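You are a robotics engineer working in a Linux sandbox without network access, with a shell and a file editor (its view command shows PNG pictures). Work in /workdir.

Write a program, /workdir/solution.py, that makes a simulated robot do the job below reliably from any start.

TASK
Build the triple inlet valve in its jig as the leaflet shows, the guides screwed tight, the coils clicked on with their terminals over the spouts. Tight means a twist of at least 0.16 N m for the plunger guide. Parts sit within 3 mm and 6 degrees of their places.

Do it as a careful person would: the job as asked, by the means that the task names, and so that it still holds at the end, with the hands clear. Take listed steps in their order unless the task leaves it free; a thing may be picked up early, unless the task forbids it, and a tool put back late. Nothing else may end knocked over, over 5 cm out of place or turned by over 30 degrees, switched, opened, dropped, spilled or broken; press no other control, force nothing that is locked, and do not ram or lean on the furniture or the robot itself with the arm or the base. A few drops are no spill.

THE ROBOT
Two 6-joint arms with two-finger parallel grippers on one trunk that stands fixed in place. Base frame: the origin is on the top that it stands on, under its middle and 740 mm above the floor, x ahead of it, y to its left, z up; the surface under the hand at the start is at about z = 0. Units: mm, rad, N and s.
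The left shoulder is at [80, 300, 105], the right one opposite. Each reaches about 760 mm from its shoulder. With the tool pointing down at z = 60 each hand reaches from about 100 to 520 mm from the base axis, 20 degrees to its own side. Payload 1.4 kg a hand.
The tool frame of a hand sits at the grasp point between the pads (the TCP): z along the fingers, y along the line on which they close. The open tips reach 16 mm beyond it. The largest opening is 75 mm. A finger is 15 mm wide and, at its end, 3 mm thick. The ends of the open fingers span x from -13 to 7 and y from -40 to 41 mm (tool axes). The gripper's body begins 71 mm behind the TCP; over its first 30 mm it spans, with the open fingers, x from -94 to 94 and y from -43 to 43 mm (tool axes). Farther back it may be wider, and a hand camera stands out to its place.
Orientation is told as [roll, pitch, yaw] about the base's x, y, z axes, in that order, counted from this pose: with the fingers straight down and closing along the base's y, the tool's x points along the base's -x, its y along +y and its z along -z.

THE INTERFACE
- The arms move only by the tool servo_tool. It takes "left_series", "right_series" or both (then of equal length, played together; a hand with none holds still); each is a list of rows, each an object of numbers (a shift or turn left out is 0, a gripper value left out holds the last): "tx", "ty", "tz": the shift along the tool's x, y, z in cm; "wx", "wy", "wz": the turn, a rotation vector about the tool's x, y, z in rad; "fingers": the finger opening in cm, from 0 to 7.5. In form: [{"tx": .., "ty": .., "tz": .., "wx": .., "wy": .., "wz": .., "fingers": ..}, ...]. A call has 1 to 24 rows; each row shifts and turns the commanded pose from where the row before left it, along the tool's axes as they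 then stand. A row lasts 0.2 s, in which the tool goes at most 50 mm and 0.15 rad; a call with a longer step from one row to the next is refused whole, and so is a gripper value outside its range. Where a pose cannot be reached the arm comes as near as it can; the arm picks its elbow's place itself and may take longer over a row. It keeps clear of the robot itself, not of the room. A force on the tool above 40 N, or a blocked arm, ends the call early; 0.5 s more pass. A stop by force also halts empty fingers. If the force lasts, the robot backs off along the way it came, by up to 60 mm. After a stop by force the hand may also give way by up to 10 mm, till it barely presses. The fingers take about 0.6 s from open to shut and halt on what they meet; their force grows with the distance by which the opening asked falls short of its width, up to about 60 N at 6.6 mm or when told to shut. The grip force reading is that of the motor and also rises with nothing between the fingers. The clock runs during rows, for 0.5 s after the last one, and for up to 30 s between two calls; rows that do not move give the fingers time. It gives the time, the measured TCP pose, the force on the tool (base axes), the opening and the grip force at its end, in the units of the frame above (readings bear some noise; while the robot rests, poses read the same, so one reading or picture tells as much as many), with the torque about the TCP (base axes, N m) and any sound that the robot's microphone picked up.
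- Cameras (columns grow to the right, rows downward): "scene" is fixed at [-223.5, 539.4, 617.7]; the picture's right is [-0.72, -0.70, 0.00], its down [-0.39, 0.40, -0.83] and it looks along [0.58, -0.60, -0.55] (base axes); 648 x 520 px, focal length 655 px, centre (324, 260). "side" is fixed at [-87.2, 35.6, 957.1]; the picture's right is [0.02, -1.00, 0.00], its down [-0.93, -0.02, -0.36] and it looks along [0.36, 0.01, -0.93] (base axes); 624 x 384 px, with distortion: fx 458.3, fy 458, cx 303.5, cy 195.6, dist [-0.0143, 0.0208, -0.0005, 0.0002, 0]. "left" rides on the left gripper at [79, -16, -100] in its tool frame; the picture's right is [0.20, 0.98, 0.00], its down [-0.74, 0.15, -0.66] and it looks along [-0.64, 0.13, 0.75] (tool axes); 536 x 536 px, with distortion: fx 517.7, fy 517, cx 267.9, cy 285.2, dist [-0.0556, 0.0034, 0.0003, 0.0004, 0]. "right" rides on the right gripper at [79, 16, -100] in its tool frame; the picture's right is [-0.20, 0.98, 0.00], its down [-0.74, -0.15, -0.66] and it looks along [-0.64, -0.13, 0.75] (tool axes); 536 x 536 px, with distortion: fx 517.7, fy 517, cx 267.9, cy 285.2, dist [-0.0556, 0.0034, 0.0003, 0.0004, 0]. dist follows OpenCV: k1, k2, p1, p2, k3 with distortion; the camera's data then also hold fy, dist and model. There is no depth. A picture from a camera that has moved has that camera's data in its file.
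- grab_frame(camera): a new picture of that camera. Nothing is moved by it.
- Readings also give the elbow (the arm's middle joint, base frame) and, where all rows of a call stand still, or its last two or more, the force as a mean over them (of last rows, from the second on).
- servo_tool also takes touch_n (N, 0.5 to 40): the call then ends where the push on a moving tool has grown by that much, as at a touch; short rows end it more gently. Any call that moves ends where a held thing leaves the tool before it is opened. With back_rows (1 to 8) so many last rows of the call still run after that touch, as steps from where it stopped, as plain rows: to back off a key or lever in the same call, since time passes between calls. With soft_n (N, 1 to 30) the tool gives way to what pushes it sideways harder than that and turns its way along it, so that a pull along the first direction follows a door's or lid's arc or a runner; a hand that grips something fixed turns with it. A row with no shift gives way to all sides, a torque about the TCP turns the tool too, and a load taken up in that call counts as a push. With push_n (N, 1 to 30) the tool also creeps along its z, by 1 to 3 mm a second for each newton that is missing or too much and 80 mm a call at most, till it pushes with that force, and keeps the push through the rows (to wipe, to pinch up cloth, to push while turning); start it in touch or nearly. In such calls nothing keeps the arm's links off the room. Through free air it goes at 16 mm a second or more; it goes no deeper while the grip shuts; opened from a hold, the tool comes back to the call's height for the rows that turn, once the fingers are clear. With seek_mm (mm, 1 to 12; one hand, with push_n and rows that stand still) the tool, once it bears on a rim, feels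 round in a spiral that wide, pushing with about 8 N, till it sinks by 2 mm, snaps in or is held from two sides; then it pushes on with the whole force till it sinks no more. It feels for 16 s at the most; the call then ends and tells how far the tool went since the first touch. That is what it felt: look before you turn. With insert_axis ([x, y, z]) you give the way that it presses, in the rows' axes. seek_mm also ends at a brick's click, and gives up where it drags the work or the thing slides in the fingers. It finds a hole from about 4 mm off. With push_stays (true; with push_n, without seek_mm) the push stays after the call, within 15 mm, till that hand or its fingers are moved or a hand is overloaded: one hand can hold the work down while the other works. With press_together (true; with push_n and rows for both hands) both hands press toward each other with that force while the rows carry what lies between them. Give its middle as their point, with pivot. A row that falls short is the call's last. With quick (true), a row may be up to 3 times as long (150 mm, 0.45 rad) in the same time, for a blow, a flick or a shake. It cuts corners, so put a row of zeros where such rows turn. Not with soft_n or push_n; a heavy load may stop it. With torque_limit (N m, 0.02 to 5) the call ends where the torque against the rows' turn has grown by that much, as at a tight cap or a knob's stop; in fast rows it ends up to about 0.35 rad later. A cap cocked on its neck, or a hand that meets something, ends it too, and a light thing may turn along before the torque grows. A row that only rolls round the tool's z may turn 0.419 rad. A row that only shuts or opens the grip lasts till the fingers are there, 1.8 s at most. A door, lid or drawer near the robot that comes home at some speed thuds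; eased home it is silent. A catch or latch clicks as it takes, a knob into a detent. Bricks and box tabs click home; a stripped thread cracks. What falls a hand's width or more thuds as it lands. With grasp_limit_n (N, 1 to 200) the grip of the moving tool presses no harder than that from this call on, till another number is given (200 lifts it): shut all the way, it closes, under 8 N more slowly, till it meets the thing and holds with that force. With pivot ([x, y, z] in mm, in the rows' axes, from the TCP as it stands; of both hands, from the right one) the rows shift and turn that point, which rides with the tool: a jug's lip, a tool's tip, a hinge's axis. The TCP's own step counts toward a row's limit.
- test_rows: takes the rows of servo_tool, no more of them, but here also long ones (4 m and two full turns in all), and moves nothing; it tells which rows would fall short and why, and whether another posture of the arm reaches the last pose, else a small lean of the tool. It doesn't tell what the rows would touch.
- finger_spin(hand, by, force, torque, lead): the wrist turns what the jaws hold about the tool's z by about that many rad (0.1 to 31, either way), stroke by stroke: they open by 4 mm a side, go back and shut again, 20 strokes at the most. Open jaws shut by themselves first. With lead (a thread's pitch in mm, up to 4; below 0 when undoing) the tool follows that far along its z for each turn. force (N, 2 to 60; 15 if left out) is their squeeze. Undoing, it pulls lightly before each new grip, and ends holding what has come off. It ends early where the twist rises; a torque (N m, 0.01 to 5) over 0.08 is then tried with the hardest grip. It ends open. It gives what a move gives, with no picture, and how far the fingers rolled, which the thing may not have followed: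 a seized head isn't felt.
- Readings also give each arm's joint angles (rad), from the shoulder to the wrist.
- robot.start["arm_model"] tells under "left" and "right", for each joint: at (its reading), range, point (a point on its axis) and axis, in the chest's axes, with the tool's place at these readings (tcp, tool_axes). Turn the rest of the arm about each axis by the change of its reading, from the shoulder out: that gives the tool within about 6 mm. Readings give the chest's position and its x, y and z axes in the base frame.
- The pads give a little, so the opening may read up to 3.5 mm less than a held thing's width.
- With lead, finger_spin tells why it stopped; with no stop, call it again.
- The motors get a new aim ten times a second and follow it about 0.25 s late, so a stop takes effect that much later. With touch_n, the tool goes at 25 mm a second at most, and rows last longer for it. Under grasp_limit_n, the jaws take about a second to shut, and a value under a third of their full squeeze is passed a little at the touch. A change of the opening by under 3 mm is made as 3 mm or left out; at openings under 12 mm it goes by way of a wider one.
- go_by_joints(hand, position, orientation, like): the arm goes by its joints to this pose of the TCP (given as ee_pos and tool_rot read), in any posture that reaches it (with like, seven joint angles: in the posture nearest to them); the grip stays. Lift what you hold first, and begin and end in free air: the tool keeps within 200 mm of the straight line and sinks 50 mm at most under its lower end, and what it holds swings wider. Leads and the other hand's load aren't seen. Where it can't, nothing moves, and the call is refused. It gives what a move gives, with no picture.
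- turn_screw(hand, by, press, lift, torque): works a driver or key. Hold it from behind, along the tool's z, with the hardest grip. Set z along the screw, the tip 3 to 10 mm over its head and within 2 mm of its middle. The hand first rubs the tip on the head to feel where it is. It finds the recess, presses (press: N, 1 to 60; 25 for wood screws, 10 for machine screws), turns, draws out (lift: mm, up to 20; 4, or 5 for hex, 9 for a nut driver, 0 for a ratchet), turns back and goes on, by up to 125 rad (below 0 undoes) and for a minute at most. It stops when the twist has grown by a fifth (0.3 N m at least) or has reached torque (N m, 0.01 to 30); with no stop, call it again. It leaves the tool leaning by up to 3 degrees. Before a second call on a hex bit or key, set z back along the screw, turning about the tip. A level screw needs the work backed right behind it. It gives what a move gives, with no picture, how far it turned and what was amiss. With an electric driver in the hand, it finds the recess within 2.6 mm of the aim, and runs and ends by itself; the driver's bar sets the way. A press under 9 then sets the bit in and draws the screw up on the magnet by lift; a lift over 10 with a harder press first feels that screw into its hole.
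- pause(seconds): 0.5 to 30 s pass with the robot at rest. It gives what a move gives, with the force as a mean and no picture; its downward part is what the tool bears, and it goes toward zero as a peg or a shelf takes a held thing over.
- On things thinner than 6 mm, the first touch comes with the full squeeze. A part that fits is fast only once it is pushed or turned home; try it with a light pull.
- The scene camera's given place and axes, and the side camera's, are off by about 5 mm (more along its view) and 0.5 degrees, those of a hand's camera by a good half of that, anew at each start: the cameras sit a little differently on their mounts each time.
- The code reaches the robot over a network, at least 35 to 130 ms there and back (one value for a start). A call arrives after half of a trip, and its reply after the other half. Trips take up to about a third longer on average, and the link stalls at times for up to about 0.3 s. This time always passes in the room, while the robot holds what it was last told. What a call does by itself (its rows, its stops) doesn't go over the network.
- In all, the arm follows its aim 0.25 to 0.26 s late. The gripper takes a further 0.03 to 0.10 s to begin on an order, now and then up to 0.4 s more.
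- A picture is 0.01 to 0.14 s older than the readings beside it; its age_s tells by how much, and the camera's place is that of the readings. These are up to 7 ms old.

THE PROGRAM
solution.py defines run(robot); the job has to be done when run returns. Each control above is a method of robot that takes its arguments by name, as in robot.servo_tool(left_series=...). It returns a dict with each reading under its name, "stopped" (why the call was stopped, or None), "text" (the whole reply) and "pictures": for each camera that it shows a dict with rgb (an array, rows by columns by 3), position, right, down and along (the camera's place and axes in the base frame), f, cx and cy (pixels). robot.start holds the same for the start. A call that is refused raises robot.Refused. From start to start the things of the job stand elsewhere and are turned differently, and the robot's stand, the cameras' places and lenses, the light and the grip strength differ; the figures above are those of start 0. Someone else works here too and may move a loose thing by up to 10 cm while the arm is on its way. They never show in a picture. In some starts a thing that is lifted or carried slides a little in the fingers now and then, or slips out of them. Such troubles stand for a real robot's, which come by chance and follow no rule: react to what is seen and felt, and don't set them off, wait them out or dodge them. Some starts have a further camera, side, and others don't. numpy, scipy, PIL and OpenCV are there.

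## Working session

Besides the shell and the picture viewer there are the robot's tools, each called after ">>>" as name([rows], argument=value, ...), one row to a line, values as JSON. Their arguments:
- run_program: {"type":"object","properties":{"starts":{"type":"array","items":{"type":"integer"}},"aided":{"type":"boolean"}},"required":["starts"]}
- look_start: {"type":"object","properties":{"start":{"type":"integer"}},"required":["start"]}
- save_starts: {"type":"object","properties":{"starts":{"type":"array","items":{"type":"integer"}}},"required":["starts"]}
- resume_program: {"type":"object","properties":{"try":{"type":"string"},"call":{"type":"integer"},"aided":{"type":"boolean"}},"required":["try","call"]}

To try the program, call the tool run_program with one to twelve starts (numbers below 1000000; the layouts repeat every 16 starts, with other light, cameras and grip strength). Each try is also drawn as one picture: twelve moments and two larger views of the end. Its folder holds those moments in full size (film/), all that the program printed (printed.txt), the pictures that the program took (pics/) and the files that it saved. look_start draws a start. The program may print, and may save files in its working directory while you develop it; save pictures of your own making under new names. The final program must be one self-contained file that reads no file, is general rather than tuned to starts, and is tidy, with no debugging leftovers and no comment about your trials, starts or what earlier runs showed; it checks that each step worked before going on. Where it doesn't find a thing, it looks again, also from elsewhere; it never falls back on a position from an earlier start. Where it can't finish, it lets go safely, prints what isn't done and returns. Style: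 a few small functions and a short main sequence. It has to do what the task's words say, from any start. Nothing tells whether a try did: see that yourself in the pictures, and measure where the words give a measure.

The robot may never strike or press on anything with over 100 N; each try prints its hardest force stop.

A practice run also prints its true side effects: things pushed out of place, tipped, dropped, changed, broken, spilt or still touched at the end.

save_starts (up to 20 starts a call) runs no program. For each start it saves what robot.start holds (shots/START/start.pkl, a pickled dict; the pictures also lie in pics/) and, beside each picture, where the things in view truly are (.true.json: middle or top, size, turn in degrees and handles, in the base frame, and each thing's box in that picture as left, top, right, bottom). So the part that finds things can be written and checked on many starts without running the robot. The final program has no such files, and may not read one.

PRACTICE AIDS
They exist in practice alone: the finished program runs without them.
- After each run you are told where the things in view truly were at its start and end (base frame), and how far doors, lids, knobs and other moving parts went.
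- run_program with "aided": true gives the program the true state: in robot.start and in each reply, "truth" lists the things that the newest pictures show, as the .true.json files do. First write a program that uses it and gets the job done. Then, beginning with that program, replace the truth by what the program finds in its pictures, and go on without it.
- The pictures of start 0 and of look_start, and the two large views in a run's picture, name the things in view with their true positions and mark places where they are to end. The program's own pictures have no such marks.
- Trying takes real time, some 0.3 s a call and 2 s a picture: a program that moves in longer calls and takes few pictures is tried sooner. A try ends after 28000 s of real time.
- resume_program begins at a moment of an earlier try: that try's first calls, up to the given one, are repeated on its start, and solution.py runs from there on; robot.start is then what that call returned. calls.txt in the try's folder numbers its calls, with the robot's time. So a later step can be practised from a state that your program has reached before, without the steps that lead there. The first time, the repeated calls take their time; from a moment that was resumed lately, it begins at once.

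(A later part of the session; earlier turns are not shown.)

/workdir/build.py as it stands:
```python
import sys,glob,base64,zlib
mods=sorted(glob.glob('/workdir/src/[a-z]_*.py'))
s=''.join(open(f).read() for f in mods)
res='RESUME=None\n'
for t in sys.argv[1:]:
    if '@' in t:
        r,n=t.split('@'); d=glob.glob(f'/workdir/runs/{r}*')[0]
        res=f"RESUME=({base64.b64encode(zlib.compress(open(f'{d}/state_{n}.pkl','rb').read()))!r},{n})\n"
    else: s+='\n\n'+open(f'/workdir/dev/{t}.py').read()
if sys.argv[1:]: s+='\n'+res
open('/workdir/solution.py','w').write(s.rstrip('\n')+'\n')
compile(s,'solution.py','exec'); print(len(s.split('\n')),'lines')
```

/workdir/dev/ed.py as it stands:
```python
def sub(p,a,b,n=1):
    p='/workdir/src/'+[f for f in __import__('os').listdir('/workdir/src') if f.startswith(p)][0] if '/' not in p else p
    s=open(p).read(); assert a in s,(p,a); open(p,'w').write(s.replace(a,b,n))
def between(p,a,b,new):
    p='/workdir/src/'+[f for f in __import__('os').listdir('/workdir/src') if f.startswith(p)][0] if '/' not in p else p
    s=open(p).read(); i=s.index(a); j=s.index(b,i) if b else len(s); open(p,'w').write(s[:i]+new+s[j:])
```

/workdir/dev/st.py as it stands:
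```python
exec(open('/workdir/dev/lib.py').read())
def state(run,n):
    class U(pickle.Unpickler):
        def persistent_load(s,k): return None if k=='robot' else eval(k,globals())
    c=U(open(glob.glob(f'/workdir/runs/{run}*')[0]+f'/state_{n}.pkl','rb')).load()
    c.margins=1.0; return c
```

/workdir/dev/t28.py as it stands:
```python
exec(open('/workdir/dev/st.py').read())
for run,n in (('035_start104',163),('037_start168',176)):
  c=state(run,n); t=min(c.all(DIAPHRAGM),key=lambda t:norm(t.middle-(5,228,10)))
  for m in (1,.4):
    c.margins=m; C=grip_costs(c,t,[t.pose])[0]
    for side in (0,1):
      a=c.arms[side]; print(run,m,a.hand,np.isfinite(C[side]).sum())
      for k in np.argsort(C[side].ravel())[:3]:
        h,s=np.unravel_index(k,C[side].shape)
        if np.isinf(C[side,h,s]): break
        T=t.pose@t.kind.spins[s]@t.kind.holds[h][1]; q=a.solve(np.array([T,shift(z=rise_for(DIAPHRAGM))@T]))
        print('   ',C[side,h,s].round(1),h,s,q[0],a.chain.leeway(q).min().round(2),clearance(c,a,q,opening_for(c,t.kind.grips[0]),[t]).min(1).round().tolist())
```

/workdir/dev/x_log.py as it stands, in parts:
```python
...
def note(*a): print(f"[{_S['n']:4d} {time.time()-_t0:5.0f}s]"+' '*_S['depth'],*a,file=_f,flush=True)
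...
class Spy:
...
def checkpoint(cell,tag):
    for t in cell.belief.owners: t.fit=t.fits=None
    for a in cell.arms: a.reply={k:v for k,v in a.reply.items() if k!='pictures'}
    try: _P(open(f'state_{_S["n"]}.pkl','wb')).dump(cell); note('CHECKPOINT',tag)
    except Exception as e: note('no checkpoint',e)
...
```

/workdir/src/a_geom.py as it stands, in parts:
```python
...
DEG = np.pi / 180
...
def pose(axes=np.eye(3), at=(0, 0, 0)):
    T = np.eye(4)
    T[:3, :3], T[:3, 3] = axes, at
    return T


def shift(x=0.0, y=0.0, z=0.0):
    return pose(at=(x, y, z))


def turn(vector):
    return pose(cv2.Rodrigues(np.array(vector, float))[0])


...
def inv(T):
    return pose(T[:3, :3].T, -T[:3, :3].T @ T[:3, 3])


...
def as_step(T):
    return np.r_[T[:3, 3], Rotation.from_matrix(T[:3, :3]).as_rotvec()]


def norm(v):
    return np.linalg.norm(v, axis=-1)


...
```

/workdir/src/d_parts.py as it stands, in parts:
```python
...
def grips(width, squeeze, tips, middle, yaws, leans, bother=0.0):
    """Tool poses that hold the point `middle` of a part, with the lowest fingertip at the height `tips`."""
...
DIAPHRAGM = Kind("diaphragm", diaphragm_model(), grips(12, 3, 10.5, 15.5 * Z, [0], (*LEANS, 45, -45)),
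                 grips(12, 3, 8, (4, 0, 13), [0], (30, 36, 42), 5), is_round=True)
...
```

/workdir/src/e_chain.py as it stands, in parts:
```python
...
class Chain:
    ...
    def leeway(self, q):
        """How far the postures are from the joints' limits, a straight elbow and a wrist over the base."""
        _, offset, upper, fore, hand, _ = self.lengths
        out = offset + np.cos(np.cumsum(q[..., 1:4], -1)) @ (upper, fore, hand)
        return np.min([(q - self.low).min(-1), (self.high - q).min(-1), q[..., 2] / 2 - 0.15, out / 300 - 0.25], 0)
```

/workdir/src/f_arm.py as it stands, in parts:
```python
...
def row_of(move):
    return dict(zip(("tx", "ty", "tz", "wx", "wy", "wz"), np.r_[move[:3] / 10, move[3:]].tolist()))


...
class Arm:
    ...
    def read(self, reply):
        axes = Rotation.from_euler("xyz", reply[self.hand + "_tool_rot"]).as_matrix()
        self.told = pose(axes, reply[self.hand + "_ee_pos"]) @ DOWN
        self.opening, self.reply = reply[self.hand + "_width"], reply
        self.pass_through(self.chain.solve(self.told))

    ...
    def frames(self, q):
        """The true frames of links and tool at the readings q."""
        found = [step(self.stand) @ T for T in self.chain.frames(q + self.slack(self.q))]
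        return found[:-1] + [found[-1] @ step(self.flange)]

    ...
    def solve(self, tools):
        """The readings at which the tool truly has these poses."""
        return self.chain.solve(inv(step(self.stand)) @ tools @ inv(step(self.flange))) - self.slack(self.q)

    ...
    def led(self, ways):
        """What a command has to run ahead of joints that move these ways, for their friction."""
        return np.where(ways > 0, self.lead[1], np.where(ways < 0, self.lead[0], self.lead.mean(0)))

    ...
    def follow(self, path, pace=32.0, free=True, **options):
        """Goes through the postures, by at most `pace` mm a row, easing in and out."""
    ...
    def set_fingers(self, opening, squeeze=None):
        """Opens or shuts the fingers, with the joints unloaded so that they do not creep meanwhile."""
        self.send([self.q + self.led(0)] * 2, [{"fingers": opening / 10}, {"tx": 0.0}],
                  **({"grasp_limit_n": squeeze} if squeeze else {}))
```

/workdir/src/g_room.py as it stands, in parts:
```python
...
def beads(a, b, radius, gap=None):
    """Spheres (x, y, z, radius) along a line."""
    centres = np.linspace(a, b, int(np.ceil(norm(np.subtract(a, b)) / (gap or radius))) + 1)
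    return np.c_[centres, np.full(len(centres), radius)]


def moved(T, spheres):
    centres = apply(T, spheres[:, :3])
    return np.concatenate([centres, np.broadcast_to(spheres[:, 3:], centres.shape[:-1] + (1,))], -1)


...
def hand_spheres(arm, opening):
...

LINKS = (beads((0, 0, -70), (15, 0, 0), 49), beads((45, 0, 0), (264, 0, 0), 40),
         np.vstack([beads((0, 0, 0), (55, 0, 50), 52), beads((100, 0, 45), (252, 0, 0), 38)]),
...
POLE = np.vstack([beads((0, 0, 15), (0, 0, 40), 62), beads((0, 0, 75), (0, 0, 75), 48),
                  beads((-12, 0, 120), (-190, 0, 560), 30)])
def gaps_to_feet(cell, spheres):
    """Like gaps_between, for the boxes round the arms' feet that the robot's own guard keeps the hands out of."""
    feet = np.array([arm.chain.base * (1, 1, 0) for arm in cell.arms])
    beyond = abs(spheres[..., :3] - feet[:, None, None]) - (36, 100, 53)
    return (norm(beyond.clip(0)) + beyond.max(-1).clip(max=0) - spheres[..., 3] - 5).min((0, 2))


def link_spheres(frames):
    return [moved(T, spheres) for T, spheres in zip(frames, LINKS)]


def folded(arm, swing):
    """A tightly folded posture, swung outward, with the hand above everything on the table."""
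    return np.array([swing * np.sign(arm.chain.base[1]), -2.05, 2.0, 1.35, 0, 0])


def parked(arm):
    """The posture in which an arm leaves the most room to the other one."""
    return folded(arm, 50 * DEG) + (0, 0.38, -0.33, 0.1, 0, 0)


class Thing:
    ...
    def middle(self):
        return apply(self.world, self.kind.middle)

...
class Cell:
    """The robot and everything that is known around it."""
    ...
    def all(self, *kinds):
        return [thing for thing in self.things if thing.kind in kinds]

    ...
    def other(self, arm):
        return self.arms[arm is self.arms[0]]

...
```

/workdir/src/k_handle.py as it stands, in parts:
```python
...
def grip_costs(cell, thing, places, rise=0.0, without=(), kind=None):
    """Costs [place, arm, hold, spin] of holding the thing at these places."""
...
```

```bash
cd /workdir && python3 - <<'E'
exec(open('/workdir/dev/ed.py').read())
sub('g_','(15, 0, 0), 49), beads((45, 0, 0), (264, 0, 0), 40)','(15, 0, 0), 52), beads((45, 0, 0), (264, 0, 0), 36, 30)')
E
python3 dev/t28.py | head -16; python3 build.py x_log x_full
```

```text
035_start104 1 left 21
    11.9 7 12 [-2.78 -1.34  2.11  1.48  0.21  0.28] 0.17 [3.0, 457.0, 140.0, 11.0]
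    15.3 13 12 [-2.79 -1.28  2.08  1.49  0.21  0.26] 0.16 [5.0, 459.0, 141.0, 6.0]
    17.1 12 12 [-2.77 -1.4   2.12  1.45  0.2   0.3 ] 0.19 [3.0, 457.0, 140.0, 8.0]
035_start104 1 right 4
    21.2 8 5 [ 1.75 -0.96  1.23  0.6  -0.29  0.25] 0.43 [-1.0, 28.0, 13.0, 10.0]
    29.0 8 4 [ 1.79 -0.9   1.11  0.76 -0.46  0.51] 0.37 [0.0, 32.0, 4.0, 10.0]
    31.0 10 5 [ 1.77 -1.01  1.36  0.44 -0.32  0.23] 0.5 [-1.0, 30.0, 5.0, 10.0]
035_start104 0.4 left 28
    11.9 7 12 [-2.78 -1.34  2.11  1.48  0.21  0.28] 0.17 [3.0, 457.0, 142.0, 11.0]
    15.3 13 12 [-2.79 -1.28  2.08  1.49  0.21  0.26] 0.16 [5.0, 459.0, 143.0, 6.0]
    16.8 13 13 [-2.62 -1.24  2.02  1.52  0.15  0.2 ] 0.14 [5.0, 437.0, 122.0, 6.0]
035_start104 0.4 right 5
    14.5 8 5 [ 1.75 -0.96  1.23  0.6  -0.29  0.25] 0.43 [1.0, 28.0, 13.0, 10.0]
    22.5 6 4 [ 1.75 -0.76  0.81  1.06 -0.33  0.52] 0.2 [-0.0, 13.0, 20.0, 10.0]
    23.8 8 4 [ 1.79 -0.9   1.11  0.76 -0.46  0.51] 0.37 [3.0, 32.0, 4.0, 10.0]
2003 lines
```

>>> run_program(starts=[184,200,216,232,248,201,202,203,204,205,206,207])

```text
start 184: the program ran to its end; ended at 674 s after 665 calls; force stops 0; side effects: none; picture: runs/039_start184/film.png
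truly, at the start (base frame, mm): valve body middle [30.0, 473.0, 17.0], turned 152.0 degrees; diaphragm middle [316.0, 237.0, 10.0], turned 172.0 degrees; plunger middle [175.0, 35.0, 20.0], turned -90.0 degrees; diaphragm middle [5.0, 228.0, 10.0], turned 106.0 degrees; plunger middle [215.0, 35.0, 20.0], turned -90.0 degrees; diaphragm middle [302.0, 300.0, 10.0], turned 43.0 degrees; plunger middle [255.0, 35.0, 20.0], turned -90.0 degrees; plunger guide middle [457.0, -153.0, 14.0], turned -46.0 degrees; coil middle [113.0, -3.0, 12.0], turned -141.0 degrees; plunger guide middle [370.0, -190.0, 14.0], turned -49.0 degrees; coil middle [321.0, -31.0, 12.0], turned -39.0 degrees; plunger guide middle [134.0, -115.0, 14.0], turned -140.0 degrees; coil middle [316.0, 150.0, 12.0], turned 24.0 degrees; leaflet middle [466.0, 283.0, 133.0], turned -91.0 degrees
truly, at the end (base frame, mm): valve body middle [204.0, 199.0, 25.0], turned -90.0 degrees; diaphragm middle [205.0, 199.0, 44.0], turned -141.0 degrees; plunger middle [175.0, 35.0, 20.0], turned -90.0 degrees; diaphragm middle [5.0, 228.0, 10.0], turned 106.0 degrees; plunger middle [215.0, 35.0, 20.0], turned -90.0 degrees; diaphragm middle [206.0, 145.0, 44.0], turned 63.0 degrees; plunger middle [255.0, 35.0, 20.0], turned -90.0 degrees; plunger guide middle [457.0, -153.0, 14.0], turned -46.0 degrees; coil middle [113.0, -3.0, 12.0], turned -141.0 degrees; plunger guide middle [370.0, -190.0, 14.0], turned -49.0 degrees; coil middle [321.0, -31.0, 12.0], turned -39.0 degrees; plunger guide middle [134.0, -115.0, 14.0], turned -140.0 degrees; coil middle [316.0, 150.0, 12.0], turned 24.0 degrees; leaflet middle [466.0, 283.0, 133.0], turned -91.0 degrees
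Stopped, as there is no free way for the arm. Not done: put in the left diaphragm; put in the right plunger; put in the middle plunger; put in the left plunger; set on the right guide; screw the right guide tight; set on the middle guide; screw the middle guide tight; set on the left guide; screw the left guide tight; click on the right coil; click on the middle coil; click on the left coil

start 200: the program ran to its end; ended at 638 s after 634 calls; force stops 0; side effects: none; picture: runs/039_start200/film.png
truly, at the start (base frame, mm): valve body middle [30.0, 473.0, 17.0], turned 152.0 degrees; diaphragm middle [316.0, 237.0, 10.0], turned 172.0 degrees; diaphragm middle [5.0, 228.0, 10.0], turned 106.0 degrees; diaphragm middle [302.0, 300.0, 10.0], turned 43.0 degrees; plunger guide middle [457.0, -153.0, 14.0], turned -46.0 degrees; coil middle [113.0, -3.0, 12.0], turned -141.0 degrees; plunger guide middle [370.0, -190.0, 14.0], turned -49.0 degrees; coil middle [321.0, -31.0, 12.0], turned -39.0 degrees; plunger guide middle [134.0, -115.0, 14.0], turned -140.0 degrees; coil middle [316.0, 150.0, 12.0], turned 24.0 degrees; leaflet middle [466.0, 283.0, 133.0], turned -91.0 degrees
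truly, at the end (base frame, mm): valve body middle [203.0, 201.0, 25.0], turned -90.0 degrees; diaphragm middle [204.0, 200.0, 44.0], turned -143.0 degrees; diaphragm middle [5.0, 228.0, 10.0], turned 106.0 degrees; diaphragm middle [205.0, 146.0, 44.0], turned 63.0 degrees; plunger middle [255.0, 35.0, 20.0], turned -90.0 degrees; plunger guide middle [457.0, -153.0, 14.0], turned -46.0 degrees; coil middle [113.0, -3.0, 12.0], turned -141.0 degrees; plunger guide middle [370.0, -190.0, 14.0], turned -49.0 degrees; coil middle [321.0, -31.0, 12.0], turned -39.0 degrees; plunger guide middle [134.0, -115.0, 14.0], turned -140.0 degrees; coil middle [316.0, 150.0, 12.0], turned 24.0 degrees; leaflet middle [466.0, 283.0, 133.0], turned -91.0 degrees
Stopped, as the arm was stopped on its way. Not done: put in the left diaphragm; put in the right plunger; put in the middle plunger; put in the left plunger; set on the right guide; screw the right guide tight; set on the middle guide; screw the middle guide tight; set on the left guide; screw the left guide tight; click on the right coil; click on the middle coil; click on the left coil

start 216: the program ran to its end; ended at 1766 s after 961 calls; force stops 0; side effects: none; picture: runs/039_start216/film.png
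truly, at the start (base frame, mm): valve body middle [30.0, 473.0, 17.0], turned 152.0 degrees; diaphragm middle [316.0, 237.0, 10.0], turned 172.0 degrees; plunger middle [175.0, 35.0, 20.0], turned -90.0 degrees; diaphragm middle [5.0, 228.0, 10.0], turned 106.0 degrees; plunger middle [215.0, 35.0, 20.0], turned -90.0 degrees; diaphragm middle [302.0, 300.0, 10.0], turned 43.0 degrees; plunger middle [255.0, 35.0, 20.0], turned -90.0 degrees; plunger guide middle [457.0, -153.0, 14.0], turned -46.0 degrees; coil middle [113.0, -3.0, 12.0], turned -141.0 degrees; plunger guide middle [370.0, -190.0, 14.0], turned -49.0 degrees; coil middle [321.0, -31.0, 12.0], turned -39.0 degrees; plunger guide middle [134.0, -115.0, 14.0], turned -140.0 degrees; coil middle [316.0, 150.0, 12.0], turned 24.0 degrees; leaflet middle [466.0, 283.0, 133.0], turned -91.0 degrees
truly, at the end (base frame, mm): valve body middle [203.0, 199.0, 25.0], turned -91.0 degrees; diaphragm middle [205.0, 200.0, 44.0], turned -148.0 degrees; diaphragm middle [206.0, 254.0, 44.0], turned 20.0 degrees; diaphragm middle [205.0, 145.0, 44.0], turned 65.0 degrees; plunger guide middle [204.0, 144.0, 60.0], turned 6.0 degrees; coil middle [198.0, 144.0, 71.0], turned -91.0 degrees; plunger guide middle [205.0, 199.0, 60.0], turned -119.0 degrees; coil middle [199.0, 255.0, 71.0], turned -91.0 degrees; plunger guide middle [205.0, 254.0, 60.0], turned 20.0 degrees; coil middle [198.0, 199.0, 71.0], turned -91.0 degrees; leaflet middle [466.0, 283.0, 133.0], turned -91.0 degrees

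start 232: the program ran to its end; ended at 621 s after 886 calls; force stops 0; side effects: none; picture: runs/039_start232/film.png
truly, at the start (base frame, mm): valve body middle [30.0, 473.0, 17.0], turned 152.0 degrees; diaphragm middle [316.0, 237.0, 10.0], turned 172.0 degrees; diaphragm middle [5.0, 228.0, 10.0], turned 106.0 degrees; diaphragm middle [302.0, 300.0, 10.0], turned 43.0 degrees; plunger guide middle [457.0, -153.0, 14.0], turned -46.0 degrees; coil middle [113.0, -3.0, 12.0], turned -141.0 degrees; plunger guide middle [370.0, -190.0, 14.0], turned -49.0 degrees; coil middle [321.0, -31.0, 12.0], turned -39.0 degrees; plunger guide middle [134.0, -115.0, 14.0], turned -140.0 degrees; coil middle [316.0, 150.0, 12.0], turned 24.0 degrees; leaflet middle [466.0, 283.0, 133.0], turned -91.0 degrees
truly, at the end (base frame, mm): valve body middle [204.0, 200.0, 25.0], turned -90.0 degrees; diaphragm middle [205.0, 145.0, 44.0], turned -160.0 degrees; diaphragm middle [5.0, 228.0, 10.0], turned 106.0 degrees; diaphragm middle [205.0, 199.0, 44.0], turned -45.0 degrees; plunger middle [255.0, 35.0, 20.0], turned -90.0 degrees; plunger guide middle [457.0, -153.0, 14.0], turned -46.0 degrees; coil middle [113.0, -3.0, 12.0], turned -141.0 degrees; plunger guide middle [370.0, -190.0, 14.0], turned -49.0 degrees; coil middle [321.0, -31.0, 12.0], turned -39.0 degrees; plunger guide middle [134.0, -115.0, 14.0], turned -140.0 degrees; coil middle [316.0, 150.0, 12.0], turned 24.0 degrees; leaflet middle [466.0, 283.0, 133.0], turned -91.0 degrees
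Stopped, as there is no free way for the arm. Not done: put in the left diaphragm; put in the right plunger; put in the middle plunger; put in the left plunger; set on the right guide; screw the right guide tight; set on the middle guide; screw the middle guide tight; set on the left guide; screw the left guide tight; click on the right coil; click on the middle coil; click on the left coil

start 248: the program ran to its end; ended at 605 s after 683 calls; force stops 0; side effects: none; picture: runs/039_start248/film.png
truly, at the start (base frame, mm): valve body middle [30.0, 473.0, 17.0], turned 152.0 degrees; diaphragm middle [316.0, 237.0, 10.0], turned 172.0 degrees; plunger middle [175.0, 35.0, 20.0], turned -90.0 degrees; diaphragm middle [5.0, 228.0, 10.0], turned 106.0 degrees; plunger middle [215.0, 35.0, 20.0], turned -90.0 degrees; diaphragm middle [302.0, 300.0, 10.0], turned 43.0 degrees; plunger guide middle [457.0, -153.0, 14.0], turned -46.0 degrees; coil middle [113.0, -3.0, 12.0], turned -141.0 degrees; plunger guide middle [370.0, -190.0, 14.0], turned -49.0 degrees; coil middle [321.0, -31.0, 12.0], turned -39.0 degrees; plunger guide middle [134.0, -115.0, 14.0], turned -140.0 degrees; coil middle [316.0, 150.0, 12.0], turned 24.0 degrees; leaflet middle [466.0, 283.0, 133.0], turned -91.0 degrees
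truly, at the end (base frame, mm): valve body middle [204.0, 200.0, 25.0], turned -90.0 degrees; diaphragm middle [205.0, 145.0, 44.0], turned -157.0 degrees; plunger middle [175.0, 35.0, 20.0], turned -90.0 degrees; diaphragm middle [5.0, 228.0, 10.0], turned 106.0 degrees; plunger middle [215.0, 35.0, 20.0], turned -90.0 degrees; diaphragm middle [206.0, 199.0, 44.0], turned 73.0 degrees; plunger middle [255.0, 35.0, 20.0], turned -90.0 degrees; plunger guide middle [457.0, -153.0, 14.0], turned -46.0 degrees; coil middle [113.0, -3.0, 12.0], turned -141.0 degrees; plunger guide middle [370.0, -190.0, 14.0], turned -49.0 degrees; coil middle [321.0, -31.0, 12.0], turned -39.0 degrees; plunger guide middle [134.0, -115.0, 14.0], turned -140.0 degrees; coil middle [316.0, 150.0, 12.0], turned 24.0 degrees; leaflet middle [466.0, 283.0, 133.0], turned -91.0 degrees
Stopped, as there is no free way for the arm. Not done: put in the left diaphragm; put in the right plunger; put in the middle plunger; put in the left plunger; set on the right guide; screw the right guide tight; set on the middle guide; screw the middle guide tight; set on the left guide; screw the left guide tight; click on the right coil; click on the middle coil; click on the left coil

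start 201: the program ran to its end; ended at 1628 s after 813 calls; force stops 0; side effects: none; picture: runs/039_start201/film.png
truly, at the start (base frame, mm): valve body middle [456.0, 186.0, 17.0], turned -20.0 degrees; diaphragm middle [199.0, 27.0, 10.0], turned -116.0 degrees; plunger middle [275.0, -165.0, 20.0], turned -90.0 degrees; diaphragm middle [383.0, -58.0, 10.0], turned 122.0 degrees; plunger middle [315.0, -165.0, 20.0], turned -90.0 degrees; diaphragm middle [418.0, 9.0, 10.0], turned -103.0 degrees; plunger middle [355.0, -165.0, 20.0], turned -90.0 degrees; plunger guide middle [262.0, -380.0, 14.0], turned -96.0 degrees; coil middle [76.0, -64.0, 12.0], turned -6.0 degrees; plunger guide middle [439.0, -102.0, 14.0], turned -127.0 degrees; coil middle [179.0, -197.0, 12.0], turned 88.0 degrees; plunger guide middle [377.0, -281.0, 14.0], turned 129.0 degrees; coil middle [465.0, -164.0, 12.0], turned 1.0 degrees; leaflet middle [646.0, -111.0, 133.0], turned -97.0 degrees
truly, at the end (base frame, mm): valve body middle [303.0, 0.0, 25.0], turned -90.0 degrees; diaphragm middle [304.0, 0.0, 44.0], turned 169.0 degrees; diaphragm middle [304.0, -55.0, 44.0], turned 137.0 degrees; diaphragm middle [305.0, 55.0, 44.0], turned -112.0 degrees; plunger guide middle [305.0, 55.0, 60.0], turned -160.0 degrees; coil middle [299.0, 55.0, 71.0], turned -91.0 degrees; plunger guide middle [304.0, -55.0, 60.0], turned 169.0 degrees; coil middle [298.0, -55.0, 71.0], turned -91.0 degrees; plunger guide middle [305.0, 0.0, 60.0], turned 158.0 degrees; coil middle [298.0, 0.0, 71.0], turned -91.0 degrees

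start 202: the program ran to its end; ended at 1629 s after 875 calls; force stops 0; side effects: none; picture: runs/039_start202/film.png
truly, at the start (base frame, mm): valve body middle [175.0, 102.0, 17.0], turned -165.0 degrees; diaphragm middle [176.0, -20.0, 10.0], turned 155.0 degrees; plunger middle [275.0, -265.0, 20.0], turned -90.0 degrees; diaphragm middle [227.0, 203.0, 10.0], turned -49.0 degrees; plunger middle [315.0, -265.0, 20.0], turned -90.0 degrees; diaphragm middle [365.0, 42.0, 10.0], turned 91.0 degrees; plunger middle [355.0, -265.0, 20.0], turned -90.0 degrees; plunger guide middle [441.0, -12.0, 14.0], turned 8.0 degrees; coil middle [397.0, -195.0, 12.0], turned 155.0 degrees; plunger guide middle [242.0, -143.0, 17.0], turned -48.0 degrees; coil middle [394.0, -361.0, 12.0], turned -23.0 degrees; plunger guide middle [177.0, -356.0, 14.0], turned 25.0 degrees; coil middle [251.0, -493.0, 12.0], turned -70.0 degrees; leaflet middle [661.0, -29.0, 133.0], turned -87.0 degrees
truly, at the end (base frame, mm): valve body middle [303.0, -100.0, 25.0], turned -90.0 degrees; diaphragm middle [305.0, -45.0, 44.0], turned 124.0 degrees; diaphragm middle [304.0, -100.0, 44.0], turned 170.0 degrees; diaphragm middle [304.0, -155.0, 44.0], turned 59.0 degrees; plunger guide middle [304.0, -155.0, 60.0], turned -175.0 degrees; coil middle [298.0, -100.0, 71.0], turned -90.0 degrees; plunger guide middle [305.0, -45.0, 60.0], turned -68.0 degrees; coil middle [299.0, -45.0, 71.0], turned -90.0 degrees; plunger guide middle [305.0, -100.0, 60.0], turned -150.0 degrees; coil middle [298.0, -155.0, 71.0], turned -91.0 degrees

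start 203: the program ran to its end; ended at 1910 s after 1043 calls; force stops 0; side effects: none; picture: runs/039_start203/film.png
truly, at the start (base frame, mm): valve body middle [213.0, 186.0, 17.0], turned 142.0 degrees; diaphragm middle [249.0, 53.0, 10.0], turned 89.0 degrees; plunger middle [275.0, -265.0, 20.0], turned -90.0 degrees; diaphragm middle [192.0, 37.0, 10.0], turned -105.0 degrees; plunger middle [315.0, -265.0, 20.0], turned -90.0 degrees; diaphragm middle [374.0, 88.0, 10.0], turned 124.0 degrees; plunger middle [355.0, -265.0, 20.0], turned -90.0 degrees; plunger guide middle [253.0, -459.0, 14.0], turned 14.0 degrees; coil middle [424.0, -542.0, 12.0], turned 26.0 degrees; plunger guide middle [389.0, -58.0, 14.0], turned -171.0 degrees; coil middle [503.0, -325.0, 12.0], turned -110.0 degrees; plunger guide middle [449.0, -175.0, 14.0], turned -96.0 degrees; coil middle [342.0, -383.0, 12.0], turned -3.0 degrees; leaflet middle [642.0, 5.0, 133.0], turned -86.0 degrees
truly, at the end (base frame, mm): valve body middle [303.0, -100.0, 25.0], turned -90.0 degrees; diaphragm middle [305.0, -100.0, 44.0], turned 96.0 degrees; diaphragm middle [304.0, -155.0, 44.0], turned -134.0 degrees; diaphragm middle [305.0, -45.0, 44.0], turned 20.0 degrees; plunger guide middle [304.0, -155.0, 60.0], turned 71.0 degrees; coil middle [299.0, -45.0, 71.0], turned -90.0 degrees; plunger guide middle [305.0, -100.0, 60.0], turned 19.0 degrees; coil middle [298.0, -100.0, 71.0], turned -90.0 degrees; plunger guide middle [305.0, -45.0, 60.0], turned 87.0 degrees; coil middle [298.0, -155.0, 71.0], turned -91.0 degrees

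start 204: the program ran to its end; ended at 1517 s after 776 calls; force stops 0; side effects: none; picture: runs/039_start204/film.png
truly, at the start (base frame, mm): valve body middle [389.0, 187.0, 17.0], turned 88.0 degrees; diaphragm middle [185.0, -125.0, 10.0], turned -138.0 degrees; diaphragm middle [417.0, 49.0, 10.0], turned 75.0 degrees; diaphragm middle [393.0, -24.0, 10.0], turned 110.0 degrees; plunger middle [355.0, -265.0, 20.0], turned -90.0 degrees; plunger guide middle [268.0, -537.0, 14.0], turned 114.0 degrees; coil middle [436.0, -383.0, 12.0], turned 27.0 degrees; plunger guide middle [406.0, -171.0, 14.0], turned 161.0 degrees; coil middle [308.0, -485.0, 12.0], turned -75.0 degrees; plunger guide middle [189.0, -251.0, 14.0], turned -91.0 degrees; coil middle [120.0, -465.0, 12.0], turned -116.0 degrees; leaflet middle [626.0, -30.0, 133.0], turned -100.0 degrees
truly, at the end (base frame, mm): valve body middle [303.0, -99.0, 25.0], turned -90.0 degrees; diaphragm middle [304.0, -100.0, 44.0], turned -157.0 degrees; diaphragm middle [304.0, -44.0, 44.0], turned 45.0 degrees; diaphragm middle [305.0, -154.0, 44.0], turned 50.0 degrees; plunger middle [304.0, -43.0, 59.0], turned -61.0 degrees; plunger guide middle [304.0, -44.0, 60.0], turned 98.0 degrees; coil middle [298.0, -99.0, 71.0], turned -90.0 degrees; plunger guide middle [304.0, -99.0, 60.0], turned 46.0 degrees; coil middle [298.0, -44.0, 71.0], turned -90.0 degrees; plunger guide middle [304.0, -154.0, 60.0], turned -51.0 degrees; coil middle [297.0, -154.0, 71.0], turned -90.0 degrees

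start 205: the program ran to its end; ended at 1683 s after 892 calls; force stops 0; side effects: none; picture: runs/039_start205/film.png
truly, at the start (base frame, mm): valve body middle [164.0, -84.0, 17.0], turned 139.0 degrees; diaphragm middle [306.0, 86.0, 10.0], turned -129.0 degrees; plunger middle [275.0, -215.0, 20.0], turned -90.0 degrees; diaphragm middle [379.0, 308.0, 10.0], turned -48.0 degrees; plunger middle [315.0, -215.0, 20.0], turned -90.0 degrees; diaphragm middle [459.0, -143.0, 10.0], turned 169.0 degrees; plunger middle [355.0, -215.0, 20.0], turned -90.0 degrees; plunger guide middle [575.0, -315.0, 14.0], turned -26.0 degrees; coil middle [458.0, -309.0, 12.0], turned 98.0 degrees; plunger guide middle [381.0, -69.0, 14.0], turned 156.0 degrees; coil middle [279.0, -284.0, 12.0], turned -90.0 degrees; plunger guide middle [307.0, -435.0, 14.0], turned 156.0 degrees; coil middle [453.0, -189.0, 12.0], turned -91.0 degrees; leaflet middle [618.0, -20.0, 133.0], turned -94.0 degrees
truly, at the end (base frame, mm): valve body middle [304.0, -50.0, 25.0], turned -90.0 degrees; diaphragm middle [305.0, -50.0, 44.0], turned 149.0 degrees; diaphragm middle [304.0, -105.0, 44.0], turned -109.0 degrees; diaphragm middle [305.0, 5.0, 44.0], turned 168.0 degrees; plunger guide middle [306.0, 5.0, 60.0], turned -68.0 degrees; coil middle [298.0, -50.0, 71.0], turned -91.0 degrees; plunger guide middle [305.0, -50.0, 60.0], turned 178.0 degrees; coil middle [298.0, -105.0, 71.0], turned -90.0 degrees; plunger guide middle [305.0, -105.0, 60.0], turned 120.0 degrees; coil middle [299.0, 5.0, 71.0], turned -91.0 degrees

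start 206: the program ran to its end; ended at 1585 s after 805 calls; force stops 0; side effects: none; picture: runs/039_start206/film.png
truly, at the start (base frame, mm): valve body middle [188.0, 391.0, 17.0], turned 11.0 degrees; diaphragm middle [375.0, 394.0, 10.0], turned -174.0 degrees; plunger middle [275.0, 35.0, 20.0], turned -90.0 degrees; diaphragm middle [222.0, 554.0, 10.0], turned 121.0 degrees; plunger middle [315.0, 35.0, 20.0], turned -90.0 degrees; diaphragm middle [316.0, 553.0, 10.0], turned 73.0 degrees; plunger middle [355.0, 35.0, 20.0], turned -90.0 degrees; plunger guide middle [81.0, 95.0, 14.0], turned 116.0 degrees; coil middle [200.0, 124.0, 12.0], turned -126.0 degrees; plunger guide middle [178.0, -16.0, 14.0], turned 154.0 degrees; coil middle [456.0, -55.0, 12.0], turned -175.0 degrees; plunger guide middle [98.0, -29.0, 14.0], turned -41.0 degrees; coil middle [320.0, -142.0, 12.0], turned 77.0 degrees; leaflet middle [554.0, 214.0, 133.0], turned -91.0 degrees
truly, at the end (base frame, mm): valve body middle [303.0, 200.0, 25.0], turned -90.0 degrees; diaphragm middle [304.0, 201.0, 44.0], turned 144.0 degrees; plunger guide middle [304.0, 145.0, 60.0], turned -30.0 degrees; coil middle [298.0, 145.0, 71.0], turned -90.0 degrees; plunger guide middle [305.0, 200.0, 60.0], turned 14.0 degrees; coil middle [298.0, 256.0, 71.0], turned -91.0 degrees; plunger guide middle [305.0, 255.0, 60.0], turned -136.0 degrees; coil middle [298.0, 200.0, 71.0], turned -90.0 degrees; leaflet middle [554.0, 214.0, 133.0], turned -91.0 degrees

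start 207: the program ran to its end; ended at 1643 s after 875 calls; force stops 0; side effects: none; picture: runs/039_start207/film.png
truly, at the start (base frame, mm): valve body middle [345.0, 313.0, 17.0], turned -78.0 degrees; diaphragm middle [455.0, 171.0, 10.0], turned 167.0 degrees; diaphragm middle [512.0, 310.0, 10.0], turned 180.0 degrees; diaphragm middle [444.0, -29.0, 10.0], turned -174.0 degrees; plunger guide middle [508.0, -277.0, 14.0], turned 140.0 degrees; coil middle [484.0, -112.0, 12.0], turned -170.0 degrees; plunger guide middle [361.0, -303.0, 14.0], turned -36.0 degrees; coil middle [242.0, -392.0, 12.0], turned 17.0 degrees; plunger guide middle [452.0, 92.0, 14.0], turned -62.0 degrees; coil middle [203.0, -254.0, 12.0], turned -65.0 degrees; leaflet middle [629.0, 52.0, 133.0], turned -91.0 degrees
truly, at the end (base frame, mm): valve body middle [303.0, -1.0, 25.0], turned -90.0 degrees; diaphragm middle [304.0, -56.0, 44.0], turned 123.0 degrees; diaphragm middle [304.0, -1.0, 44.0], turned 88.0 degrees; diaphragm middle [304.0, 54.0, 44.0], turned -144.0 degrees; plunger guide middle [305.0, 54.0, 60.0], turned -30.0 degrees; coil middle [298.0, 54.0, 71.0], turned -90.0 degrees; plunger guide middle [304.0, -56.0, 60.0], turned 150.0 degrees; coil middle [298.0, -1.0, 71.0], turned -91.0 degrees; plunger guide middle [305.0, -1.0, 60.0], turned 165.0 degrees; coil middle [298.0, -56.0, 71.0], turned -90.0 degrees
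```

```bash
cd /workdir && for s in 184 200 216 232 248; do echo == $s; awk '/STEP fit_diaphragm \(55/{on=1} /STEP fit_plunger/{on=0} on' runs/039_start$s/log.txt | sed 's/^\[[^]]*\] *//' | awk '/^pick/{printf "\n%s %s:",$1,$2} /^test_rows/{k=$0; sub(/; short.*/,"",k); sub(/test_rows +/,"",k); sub(/: the arm would meet the /,"",k); sub(/robot.s body/,"b",k); sub(/other arm/,"o",k); printf " %s",k} /^see diaph/{printf " SEE"} /^glide/{printf " G"} /out of reach/{printf " OOR"} /^close_on/{printf " CLOSE"} /^insert/{printf " INSERT"} /^set_down/{printf " SETDOWN"}' | cut -c1-130 | head -14; echo; done
```

```text
== 184

pick left: 16b 20b 18b 12b ok 12b ok 12b 16b 12b ok 16b ok 12b ok 12b ok
pick right: 13b 12b 12b 12b 12b 13b 12b 12b ok 12b 12b 12b 12b
pick left: 12b 12b ok 12b 12b ok 12b ok 12b ok 12b 11b ok 8b 12b ok 12b 12b
pick right: 14b 14b 13b 14b 13b 12b
pick left: 8b 12b 12b 12b 12b 12b 12b 12b 12b 12b ok 12b 16b
pick left: 12b 12b ok 11b ok 11b ok 11b ok 12b 11b ok 12b ok 12b 12b 12b 12b
pick right: 10o 10o 19b 23o 19b ok 9o 7o 7o 19b 19b 19b 19b ok SEE G SEE OOR
pick left: 1b 1b 1b 1b 1b 1b 1b 1b 1b 1b 1b 1b 1b 1b 1b 1b 1b 1b 1b 1b 1b 1b 1b
pick right: 11o ok 12b ok 12b ok 13b ok 12b ok 13b ok 5o 20o 12b ok 12b ok 12o ok 12b ok 9o
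pick left: ok 6b ok 5b ok 6b ok 12b 23b 12b ok 12b ok 9b 12b 6b ok 12b 12b 12b
pick right: 16b 23o 9o 18b 21o 16b ok 7o 8o 16b 10o 10o 16b ok 16b 15b
pick left: 12b 21b 6b ok 12b 7b ok 12b ok 12b 13b ok 12b 13b ok 12b 12b ok 12b
pick right: 14b 14b 14b ok 6o 24o 10o 14b 14b ok 14b 8o 14b 14b ok 14b

== 200

pick left: 12b ok 12b ok 13b ok 14b ok 13b ok 12b ok 13b
pick left: 12b ok 12b ok 12b 12b ok 12b 10b 12b ok 12b 12b 12b ok 12b 12b
pick right: 13b 12b 13b 12b 11b ok 12b 13b ok 12b 12b 12b ok 14b 13b
pick right: 19b ok 19b 19b ok 19b 23o 19b ok 17b ok OOR
pick right: 1o 1o 1o 1o 1o 1o 1o 1o 1o 1o 15b ok 17b 1o 1o 1o 12b ok 1o 1o 12b 1o 2o
pick right: 1o 4o 1o 4o 1o ok 7o ok 1o 1o 16b ok 1o 1o 12b ok 1o 1o 9o ok 12b ok 1o
pick left: 12b 11b ok 12b ok 12b ok 12b ok 12b ok 12b 12b 12b 12b ok 12b ok 12b
pick left: 12b ok 12b 12b ok 12b ok 12b ok 12b 12b 12b 8b ok 12b 12b 12b
pick right: 12b ok 13b ok 12b 6o 24o 12b ok 12b 13b 12b 12b ok 8o 12b 7o
pick right: 16b 10o 15b 12b 12b ok 19b ok 19b ok 12b 15b ok 8o 8o 12b
pick left: 12b ok 12b ok 12b 12b ok 12b 12b ok 7b ok
pick right: 8o 12b ok 16b ok 16b ok 12b ok 12b ok 9o 11o 6o 24o 9o 18b 9o
pick left: 12b ok 12b 11b ok 12b 12b 12b 12b ok 11b ok 12b 12b 12b 11b

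== 216

pick left: ok SEE G SEE G CLOSE SEE G SEE INSERT ok SEE G SEE SEE SEE SEE G G SEE G SEE

== 232

pick right: 13b ok 12b ok 13b 13b 13b 12b 12b 13b 13b 13b 12b
pick right: 13b ok 13b 13b 13b 12b ok 12b 12b ok 12b 13b 13b 12b 13b
pick right: 13b 13b ok 13b 12b ok 13b 13b 13b 13b 13b 13b 13b 12b
pick right: 15b 17b 17b 17b 4o 24o 12b 23o 13b 7o 6o 18b 12b 19b
pick right: 14b ok 13b ok 13b 6o 15b 14b 15b 14b 15b 13b 12b 16b
pick right: 19b 19b 11o 11o 19b 19b ok ok SEE OOR
pick right: 13b ok 13b ok 12b ok 5o 18o 12b ok 15b ok 16b ok 12b ok 12b ok 16b ok 12b ok 12b
pick right: 7b ok 7b ok 11b ok 6o 22o 12b ok 12b ok 12b ok 12b ok 12b ok 6o 23o 12b ok 12b
pick right: 9b ok 9b ok 12b ok 13b ok 12b ok 12b ok 12b ok 12b ok 12b ok 12b ok 2o 7o 14b
pick right: 7b 21b 7b 21b 13b ok 13b ok 12b ok 12b ok 12b ok 12b ok 12b ok 11b ok 12b ok 12b
pick right: 9b ok 9b ok 10b ok 5o 18o 12b ok 12b ok 5o ok 11b ok 12b ok 2o 8o 12b ok 6b
pick right: 8b ok 8b ok 12b ok 13b ok 6o 22o 9b ok 12b ok 12b ok 3o 12o 12b ok 14b ok 12b
pick right: 9b ok 9b ok 5o ok 13b ok 12b ok 12b ok 13b ok 12b ok 12b ok 12b ok 12b ok 12b

== 248

pick right: 12b 13b 13b 12b 12b 12b 13b 12b 12b 12b 12b
pick right: 8o 13b ok 12b 23o 12b ok 12b 13b 13b 13b 12b 12b ok 12b 13b
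pick right: 13b ok 12b 12b 13b 12b 12b 13b 12b ok 13b 13b 12b 13b
pick right: 12b 13b 13b 13b 12b 13b 13b 13b 13b 13b 13b 13b
pick right: 11o 8o ok 13b 13b ok 12b ok 5o 24o 13b 12o 11o 13b 13b ok 14b
pick right: 13b 15b 13b 14b 14b 11o 14b 12b ok 12b ok 12b 14b 15b
pick right: 14b 10o 11o 11o 12o 12b ok 12o 13b 12b ok 14b 7o 12b
pick right: 10o 12o 15b 13b 6o 24o 12o 15b 14b 15b 15b ok 12b ok 12b
pick right: 10o 16b 15b 15b 16b 11o 16b 17b 15b ok 15b 16b 17b
pick right: 10o 10o 12o 11o 12o 12o 15b ok 12o 10o 12o 13b ok 12o
pick right: 16b 11o 19b 18b 19b 19b 17b 17b 9o 8o 12b 22o 18b
pick right: 11o 12o 16b 23o 15b 17b 12b 6o 24o 6o 23o 15b 13b 8o 12b
pick right: 7o ok 19b 12b 17b 19b 18b 17b 17b ok 7o ok 12b 23o 12b ok 12b
```

```bash
cd /workdir && cat > dev/t29.py <<'E'
exec(open('/workdir/dev/st.py').read())
import re
g=gaps_between
for s in (184,200,216,232,248):
  run=f'039_start{s}'; log=open(f'/workdir/runs/{run}/log.txt').read(); n=int(re.search(r'\[ *(\d+) +\d+s\] STEP fit_diaphragm \(55',log)[1])
  c=state(run,n); t=min(c.all(DIAPHRAGM),key=lambda t:norm(t.middle-(5,228,10))); C=grip_costs(c,t,[t.pose])[0]; print(run,t.middle.round(),[a.led(1).round(3).tolist() for a in c.arms[:1]],c.arms[0].led(-1).round(3))
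  for side in (0,1):
    a=c.arms[side]
    for k in np.argsort(C[side].ravel())[:2]:
        h,sp=np.unravel_index(k,C[side].shape)
        if np.isinf(C[side,h,sp]): h,sp=((7,12),(8,5))[side]
        T=t.pose@t.kind.spins[sp]@t.kind.holds[h][1]; q=a.solve(np.array([shift(z=z)@T for z in (28,14,0)]))
        out=[]
        for Q in (q,q+a.led(q[2]-q[0])):
            fr=a.chain.frames(Q); H=moved(fr[-1],hand_spheres(a,27)); L=link_spheres(fr)
            out.append(dict(foot=gaps_to_feet(c,H).round().tolist(),own=[g(H,L[0]).min().round(),g(H,L[1]).min().round()]) if side==0 else dict(foot=gaps_to_feet(c,H).round().tolist(),pole=g(np.concatenate([H,*L[1:]],1),POLE).round().tolist()))
        print('  ',a.hand,C[side,h,sp].round(),h,sp,'asread',(a.chain.frames(q[2])[-1]-T)[:3,3].round()+t.pose[:3,3].round(),*[str(o).replace('np.float64','').replace('.0','') for o in out])
E
python3 dev/t29.py
```

```text
039_start184 [  4. 232.  10.] [[0.01, 0.007, 0.007, 0.012, 0.004, 0.009]] [-0.   -0.01 -0.01 -0.01 -0.01 -0.  ]
   left 12.0 7 12 asread [  9. 228.   5.] {'foot': [3, 3, 3], 'own': [(15), (4)]} {'foot': [2, 2, 2], 'own': [(13), (3)]}
   left 14.0 12 12 asread [  9. 228.   5.] {'foot': [6, 6, 7], 'own': [(17), (4)]} {'foot': [5, 5, 5], 'own': [(14), (3)]}
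   right 23.0 8 5 asread [  2. 240.  16.] {'foot': [1, -1, -2], 'pole': [24, 20, 18]} {'foot': [0, -0, -2], 'pole': [21, 18, 15]}
   right 28.0 8 4 asread [  2. 238.  17.] {'foot': [4, -0, -1], 'pole': [15, 11, 9]} {'foot': [2, 1, 1], 'pole': [12, 9, 7]}
039_start200 [  5. 233.  10.] [[0.004, 0.007, 0.009, 0.004, 0.006, 0.005]] [-0.01 -0.01 -0.01 -0.01 -0.01 -0.01]
   left 14.0 7 12 asread [ 10. 229.   5.] {'foot': [2, 2, 3], 'own': [(14), (1)]} {'foot': [1, 1, 1], 'own': [(13), (-0)]}
   left 17.0 13 12 asread [ 10. 229.   5.] {'foot': [7, 7, 7], 'own': [(17), (4)]} {'foot': [5, 5, 6], 'own': [(16), (2)]}
   right 22.0 8 5 asread [  2. 240.  17.] {'foot': [1, -1, -1], 'pole': [24, 21, 18]} {'foot': [1, -0, -1], 'pole': [21, 18, 16]}
   right 24.0 8 4 asread [  1. 239.  17.] {'foot': [4, 1, -0], 'pole': [15, 11, 9]} {'foot': [3, 1, 1], 'pole': [12, 9, 7]}
039_start216 [  3. 232.  10.] [[0.004, 0.008, 0.007, 0.007, 0.006, 0.01]] [-0.01 -0.01 -0.01 -0.01 -0.01 -0.  ]
   left 10.0 7 12 asread [  8. 228.   5.] {'foot': [4, 4, 4], 'own': [(16), (4)]} {'foot': [3, 3, 3], 'own': [(14), (3)]}
   left 14.0 13 12 asread [  8. 228.   5.] {'foot': [8, 8, 9], 'own': [(19), (7)]} {'foot': [7, 7, 8], 'own': [(18), (6)]}
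   right 20.0 8 5 asread [  2. 240.  17.] {'foot': [2, -0, -1], 'pole': [24, 20, 17]} {'foot': [2, 1, -0], 'pole': [20, 17, 15]}
   right 27.0 8 4 asread [  1. 239.  17.] {'foot': [5, 1, 0], 'pole': [15, 11, 9]} {'foot': [3, 3, 2], 'pole': [11, 8, 6]}Traceback (most recent call last):
  File "/workdir/dev/t29.py", line 6, in <module>
    c=state(run,n); t=min(c.all(DIAPHRAGM),key=lambda t:norm(t.middle-(5,228,10))); C=grip_costs(c,t,[t.pose])[0]; print(run,t.middle.round(),[a.led(1).round(3).tolist() for a in c.arms[:1]],c.arms[0].led(-1).round(3))
  File "<string>", line 5, in state
EOFError: Ran out of input
```

```bash
cd /workdir && cat > dev/x_probe3.py <<'E'
import re
def run(robot):
  try:
    cell=Cell(Spy(robot)); out=[]; cell.floor=-99; real=robot
    for arm in cell.arms: arm.follow([folded(arm,0)],42); arm.follow([parked(arm)],42)
    for arm,P,leans,spins,home in ((cell.arms[0],(9,228,5),(0,20,30,36,40,45),np.arange(150,226,7.5),(36,187)),(cell.arms[1],(2,240,17),(-20,-30,-40,-45),np.arange(37.5,98,7.5),(-35,60))):
      def T_of(lean,spin,dx,dz=0): return shift(P[0]+dx,P[1],P[2]+dz)@turn(Z*spin*DEG)@grips(12,3,10.5,15.5*Z,[0],[lean]).holds[0]
      arm.follow([folded(arm,0)],42); arm.follow([folded(arm,(-140 if arm.hand=='left' else -80)*DEG)],42); arm.set_fingers(27)
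      q0=arm.chain.solve(T_of(*home,-20 if arm.hand=='left' else -3,50)); note('home',arm.follow([arm.chain.solve(T_of(*home,-25 if arm.hand=='left' else 15,70)),q0],20),arm.q,q0)
      for opening in (27,18):
        arm.set_fingers(opening)
        for lean in leans:
          line=[]
          for spin in spins:
            def test(dx):
                top=arm.chain.solve(T_of(lean,spin,min(dx,-8) if arm.hand=='left' else dx,45)); down=arm.chain.solve(np.array([T_of(lean,spin,dx,z) for z in np.linspace(28,0,15)]))
                if arm.chain.leeway(down).min()<0: return 'L'
                path=np.vstack([np.linspace(arm.q,top,7)[1:],np.linspace(top,down[0],4)[1:-1],down]); poses=[arm.command,*arm.chain.frames(path)[-1]]
                t=real.test_rows(**{arm.hand+'_series':[row_of(as_step(inv(a)@b)) for a,b in zip(poses,poses[1:])]})['text']
                m=re.search(r'\(row (\d+): ([^;]*);',t); out.append((arm.hand,opening,arm.q,path,t,cell.other(arm).q,P))
                return m and m[1]+('o' if 'other' in m[2] else 'b' if 'body' in m[2] else '?')
            lo,hi,why=-14,10,''
            while hi-lo>1.6:
                r=test((lo+hi)/2)
                if r: hi,why=(lo+hi)/2,r
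                else: lo=(lo+hi)/2
            line.append(f'{lo:4.0f}/{why:3s}')
          note('MAP',arm.hand,opening,f'{lean:3d}',*line)
      arm.follow([arm.chain.solve(T_of(*home,-25 if arm.hand=='left' else 15,70)),folded(arm,(-140 if arm.hand=='left' else -80)*DEG)],30)
      arm.follow([folded(arm,0)],42); arm.follow([parked(arm)],42)
    pickle.dump(out,open('probe.pkl','wb')); checkpoint(cell,'x')
  except Exception: note(traceback.format_exc()); print('CRASH')
E
python3 build.py x_log x_probe3; df -h /workdir | tail -1; du -sh runs; ls -la runs/039_start232 | head -20
```

```text
1991 lines
/dev/vda        252G  9.3G   72G  12% /
7.8G	runs
total 2068
drwxr-xr-x   5 agent agent    4096 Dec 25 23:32 .
drwxr-xr-x 139 agent agent    4096 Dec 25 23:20 ..
-rw-r--r--   1 agent agent   19584 Jan  1  1970 calls.txt
drwxr-xr-x   2 agent agent    4096 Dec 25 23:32 film
-rw-r--r--   1 agent agent 1178331 Jan  1  1970 film.png
-rw-r--r--   1 agent agent   85498 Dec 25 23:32 log.txt
drwxr-xr-x   2 agent agent    4096 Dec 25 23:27 o
drwxr-xr-x   2 agent agent    4096 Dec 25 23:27 pics
-rw-r--r--   1 agent agent     394 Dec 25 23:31 printed.txt
-rw-r--r--   1 agent agent   95749 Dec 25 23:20 solution.py
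-rw-r--r--   1 agent agent  210156 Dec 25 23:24 state_130.pkl
-rw-r--r--   1 agent agent  210156 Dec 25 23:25 state_159.pkl
-rw-r--r--   1 agent agent  210156 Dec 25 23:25 state_190.pkl
-rw-r--r--   1 agent agent   63269 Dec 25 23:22 state_69.pkl
```

>>> run_program(starts=[8], aided=true)

```text
start 8: the program ran to its end; ended at 105 s after 695 calls; force stops 0; side effects: none; picture: runs/040_start8/film.png
truly, at the start (base frame, mm): valve body middle [30.0, 473.0, 17.0], turned 152.0 degrees; diaphragm middle [316.0, 237.0, 10.0], turned 172.0 degrees; diaphragm middle [5.0, 228.0, 10.0], turned 106.0 degrees; diaphragm middle [302.0, 300.0, 10.0], turned 43.0 degrees; plunger guide middle [457.0, -153.0, 14.0], turned -46.0 degrees; coil middle [113.0, -3.0, 12.0], turned -141.0 degrees; plunger guide middle [370.0, -190.0, 14.0], turned -49.0 degrees; coil middle [321.0, -31.0, 12.0], turned -39.0 degrees; plunger guide middle [134.0, -115.0, 14.0], turned -140.0 degrees; coil middle [316.0, 150.0, 12.0], turned 24.0 degrees; leaflet middle [466.0, 283.0, 133.0], turned -91.0 degrees
truly, at the end (base frame, mm): valve body middle [30.0, 473.0, 17.0], turned 152.0 degrees; diaphragm middle [316.0, 237.0, 10.0], turned 172.0 degrees; diaphragm middle [5.0, 228.0, 10.0], turned 106.0 degrees; diaphragm middle [302.0, 300.0, 10.0], turned 43.0 degrees; plunger guide middle [457.0, -153.0, 14.0], turned -46.0 degrees; coil middle [113.0, -3.0, 12.0], turned -141.0 degrees; plunger guide middle [370.0, -190.0, 14.0], turned -49.0 degrees; coil middle [321.0, -31.0, 12.0], turned -39.0 degrees; plunger guide middle [134.0, -115.0, 14.0], turned -140.0 degrees; coil middle [316.0, 150.0, 12.0], turned 24.0 degrees; leaflet middle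 [466.0, 283.0, 133.0], turned -91.0 degrees
```

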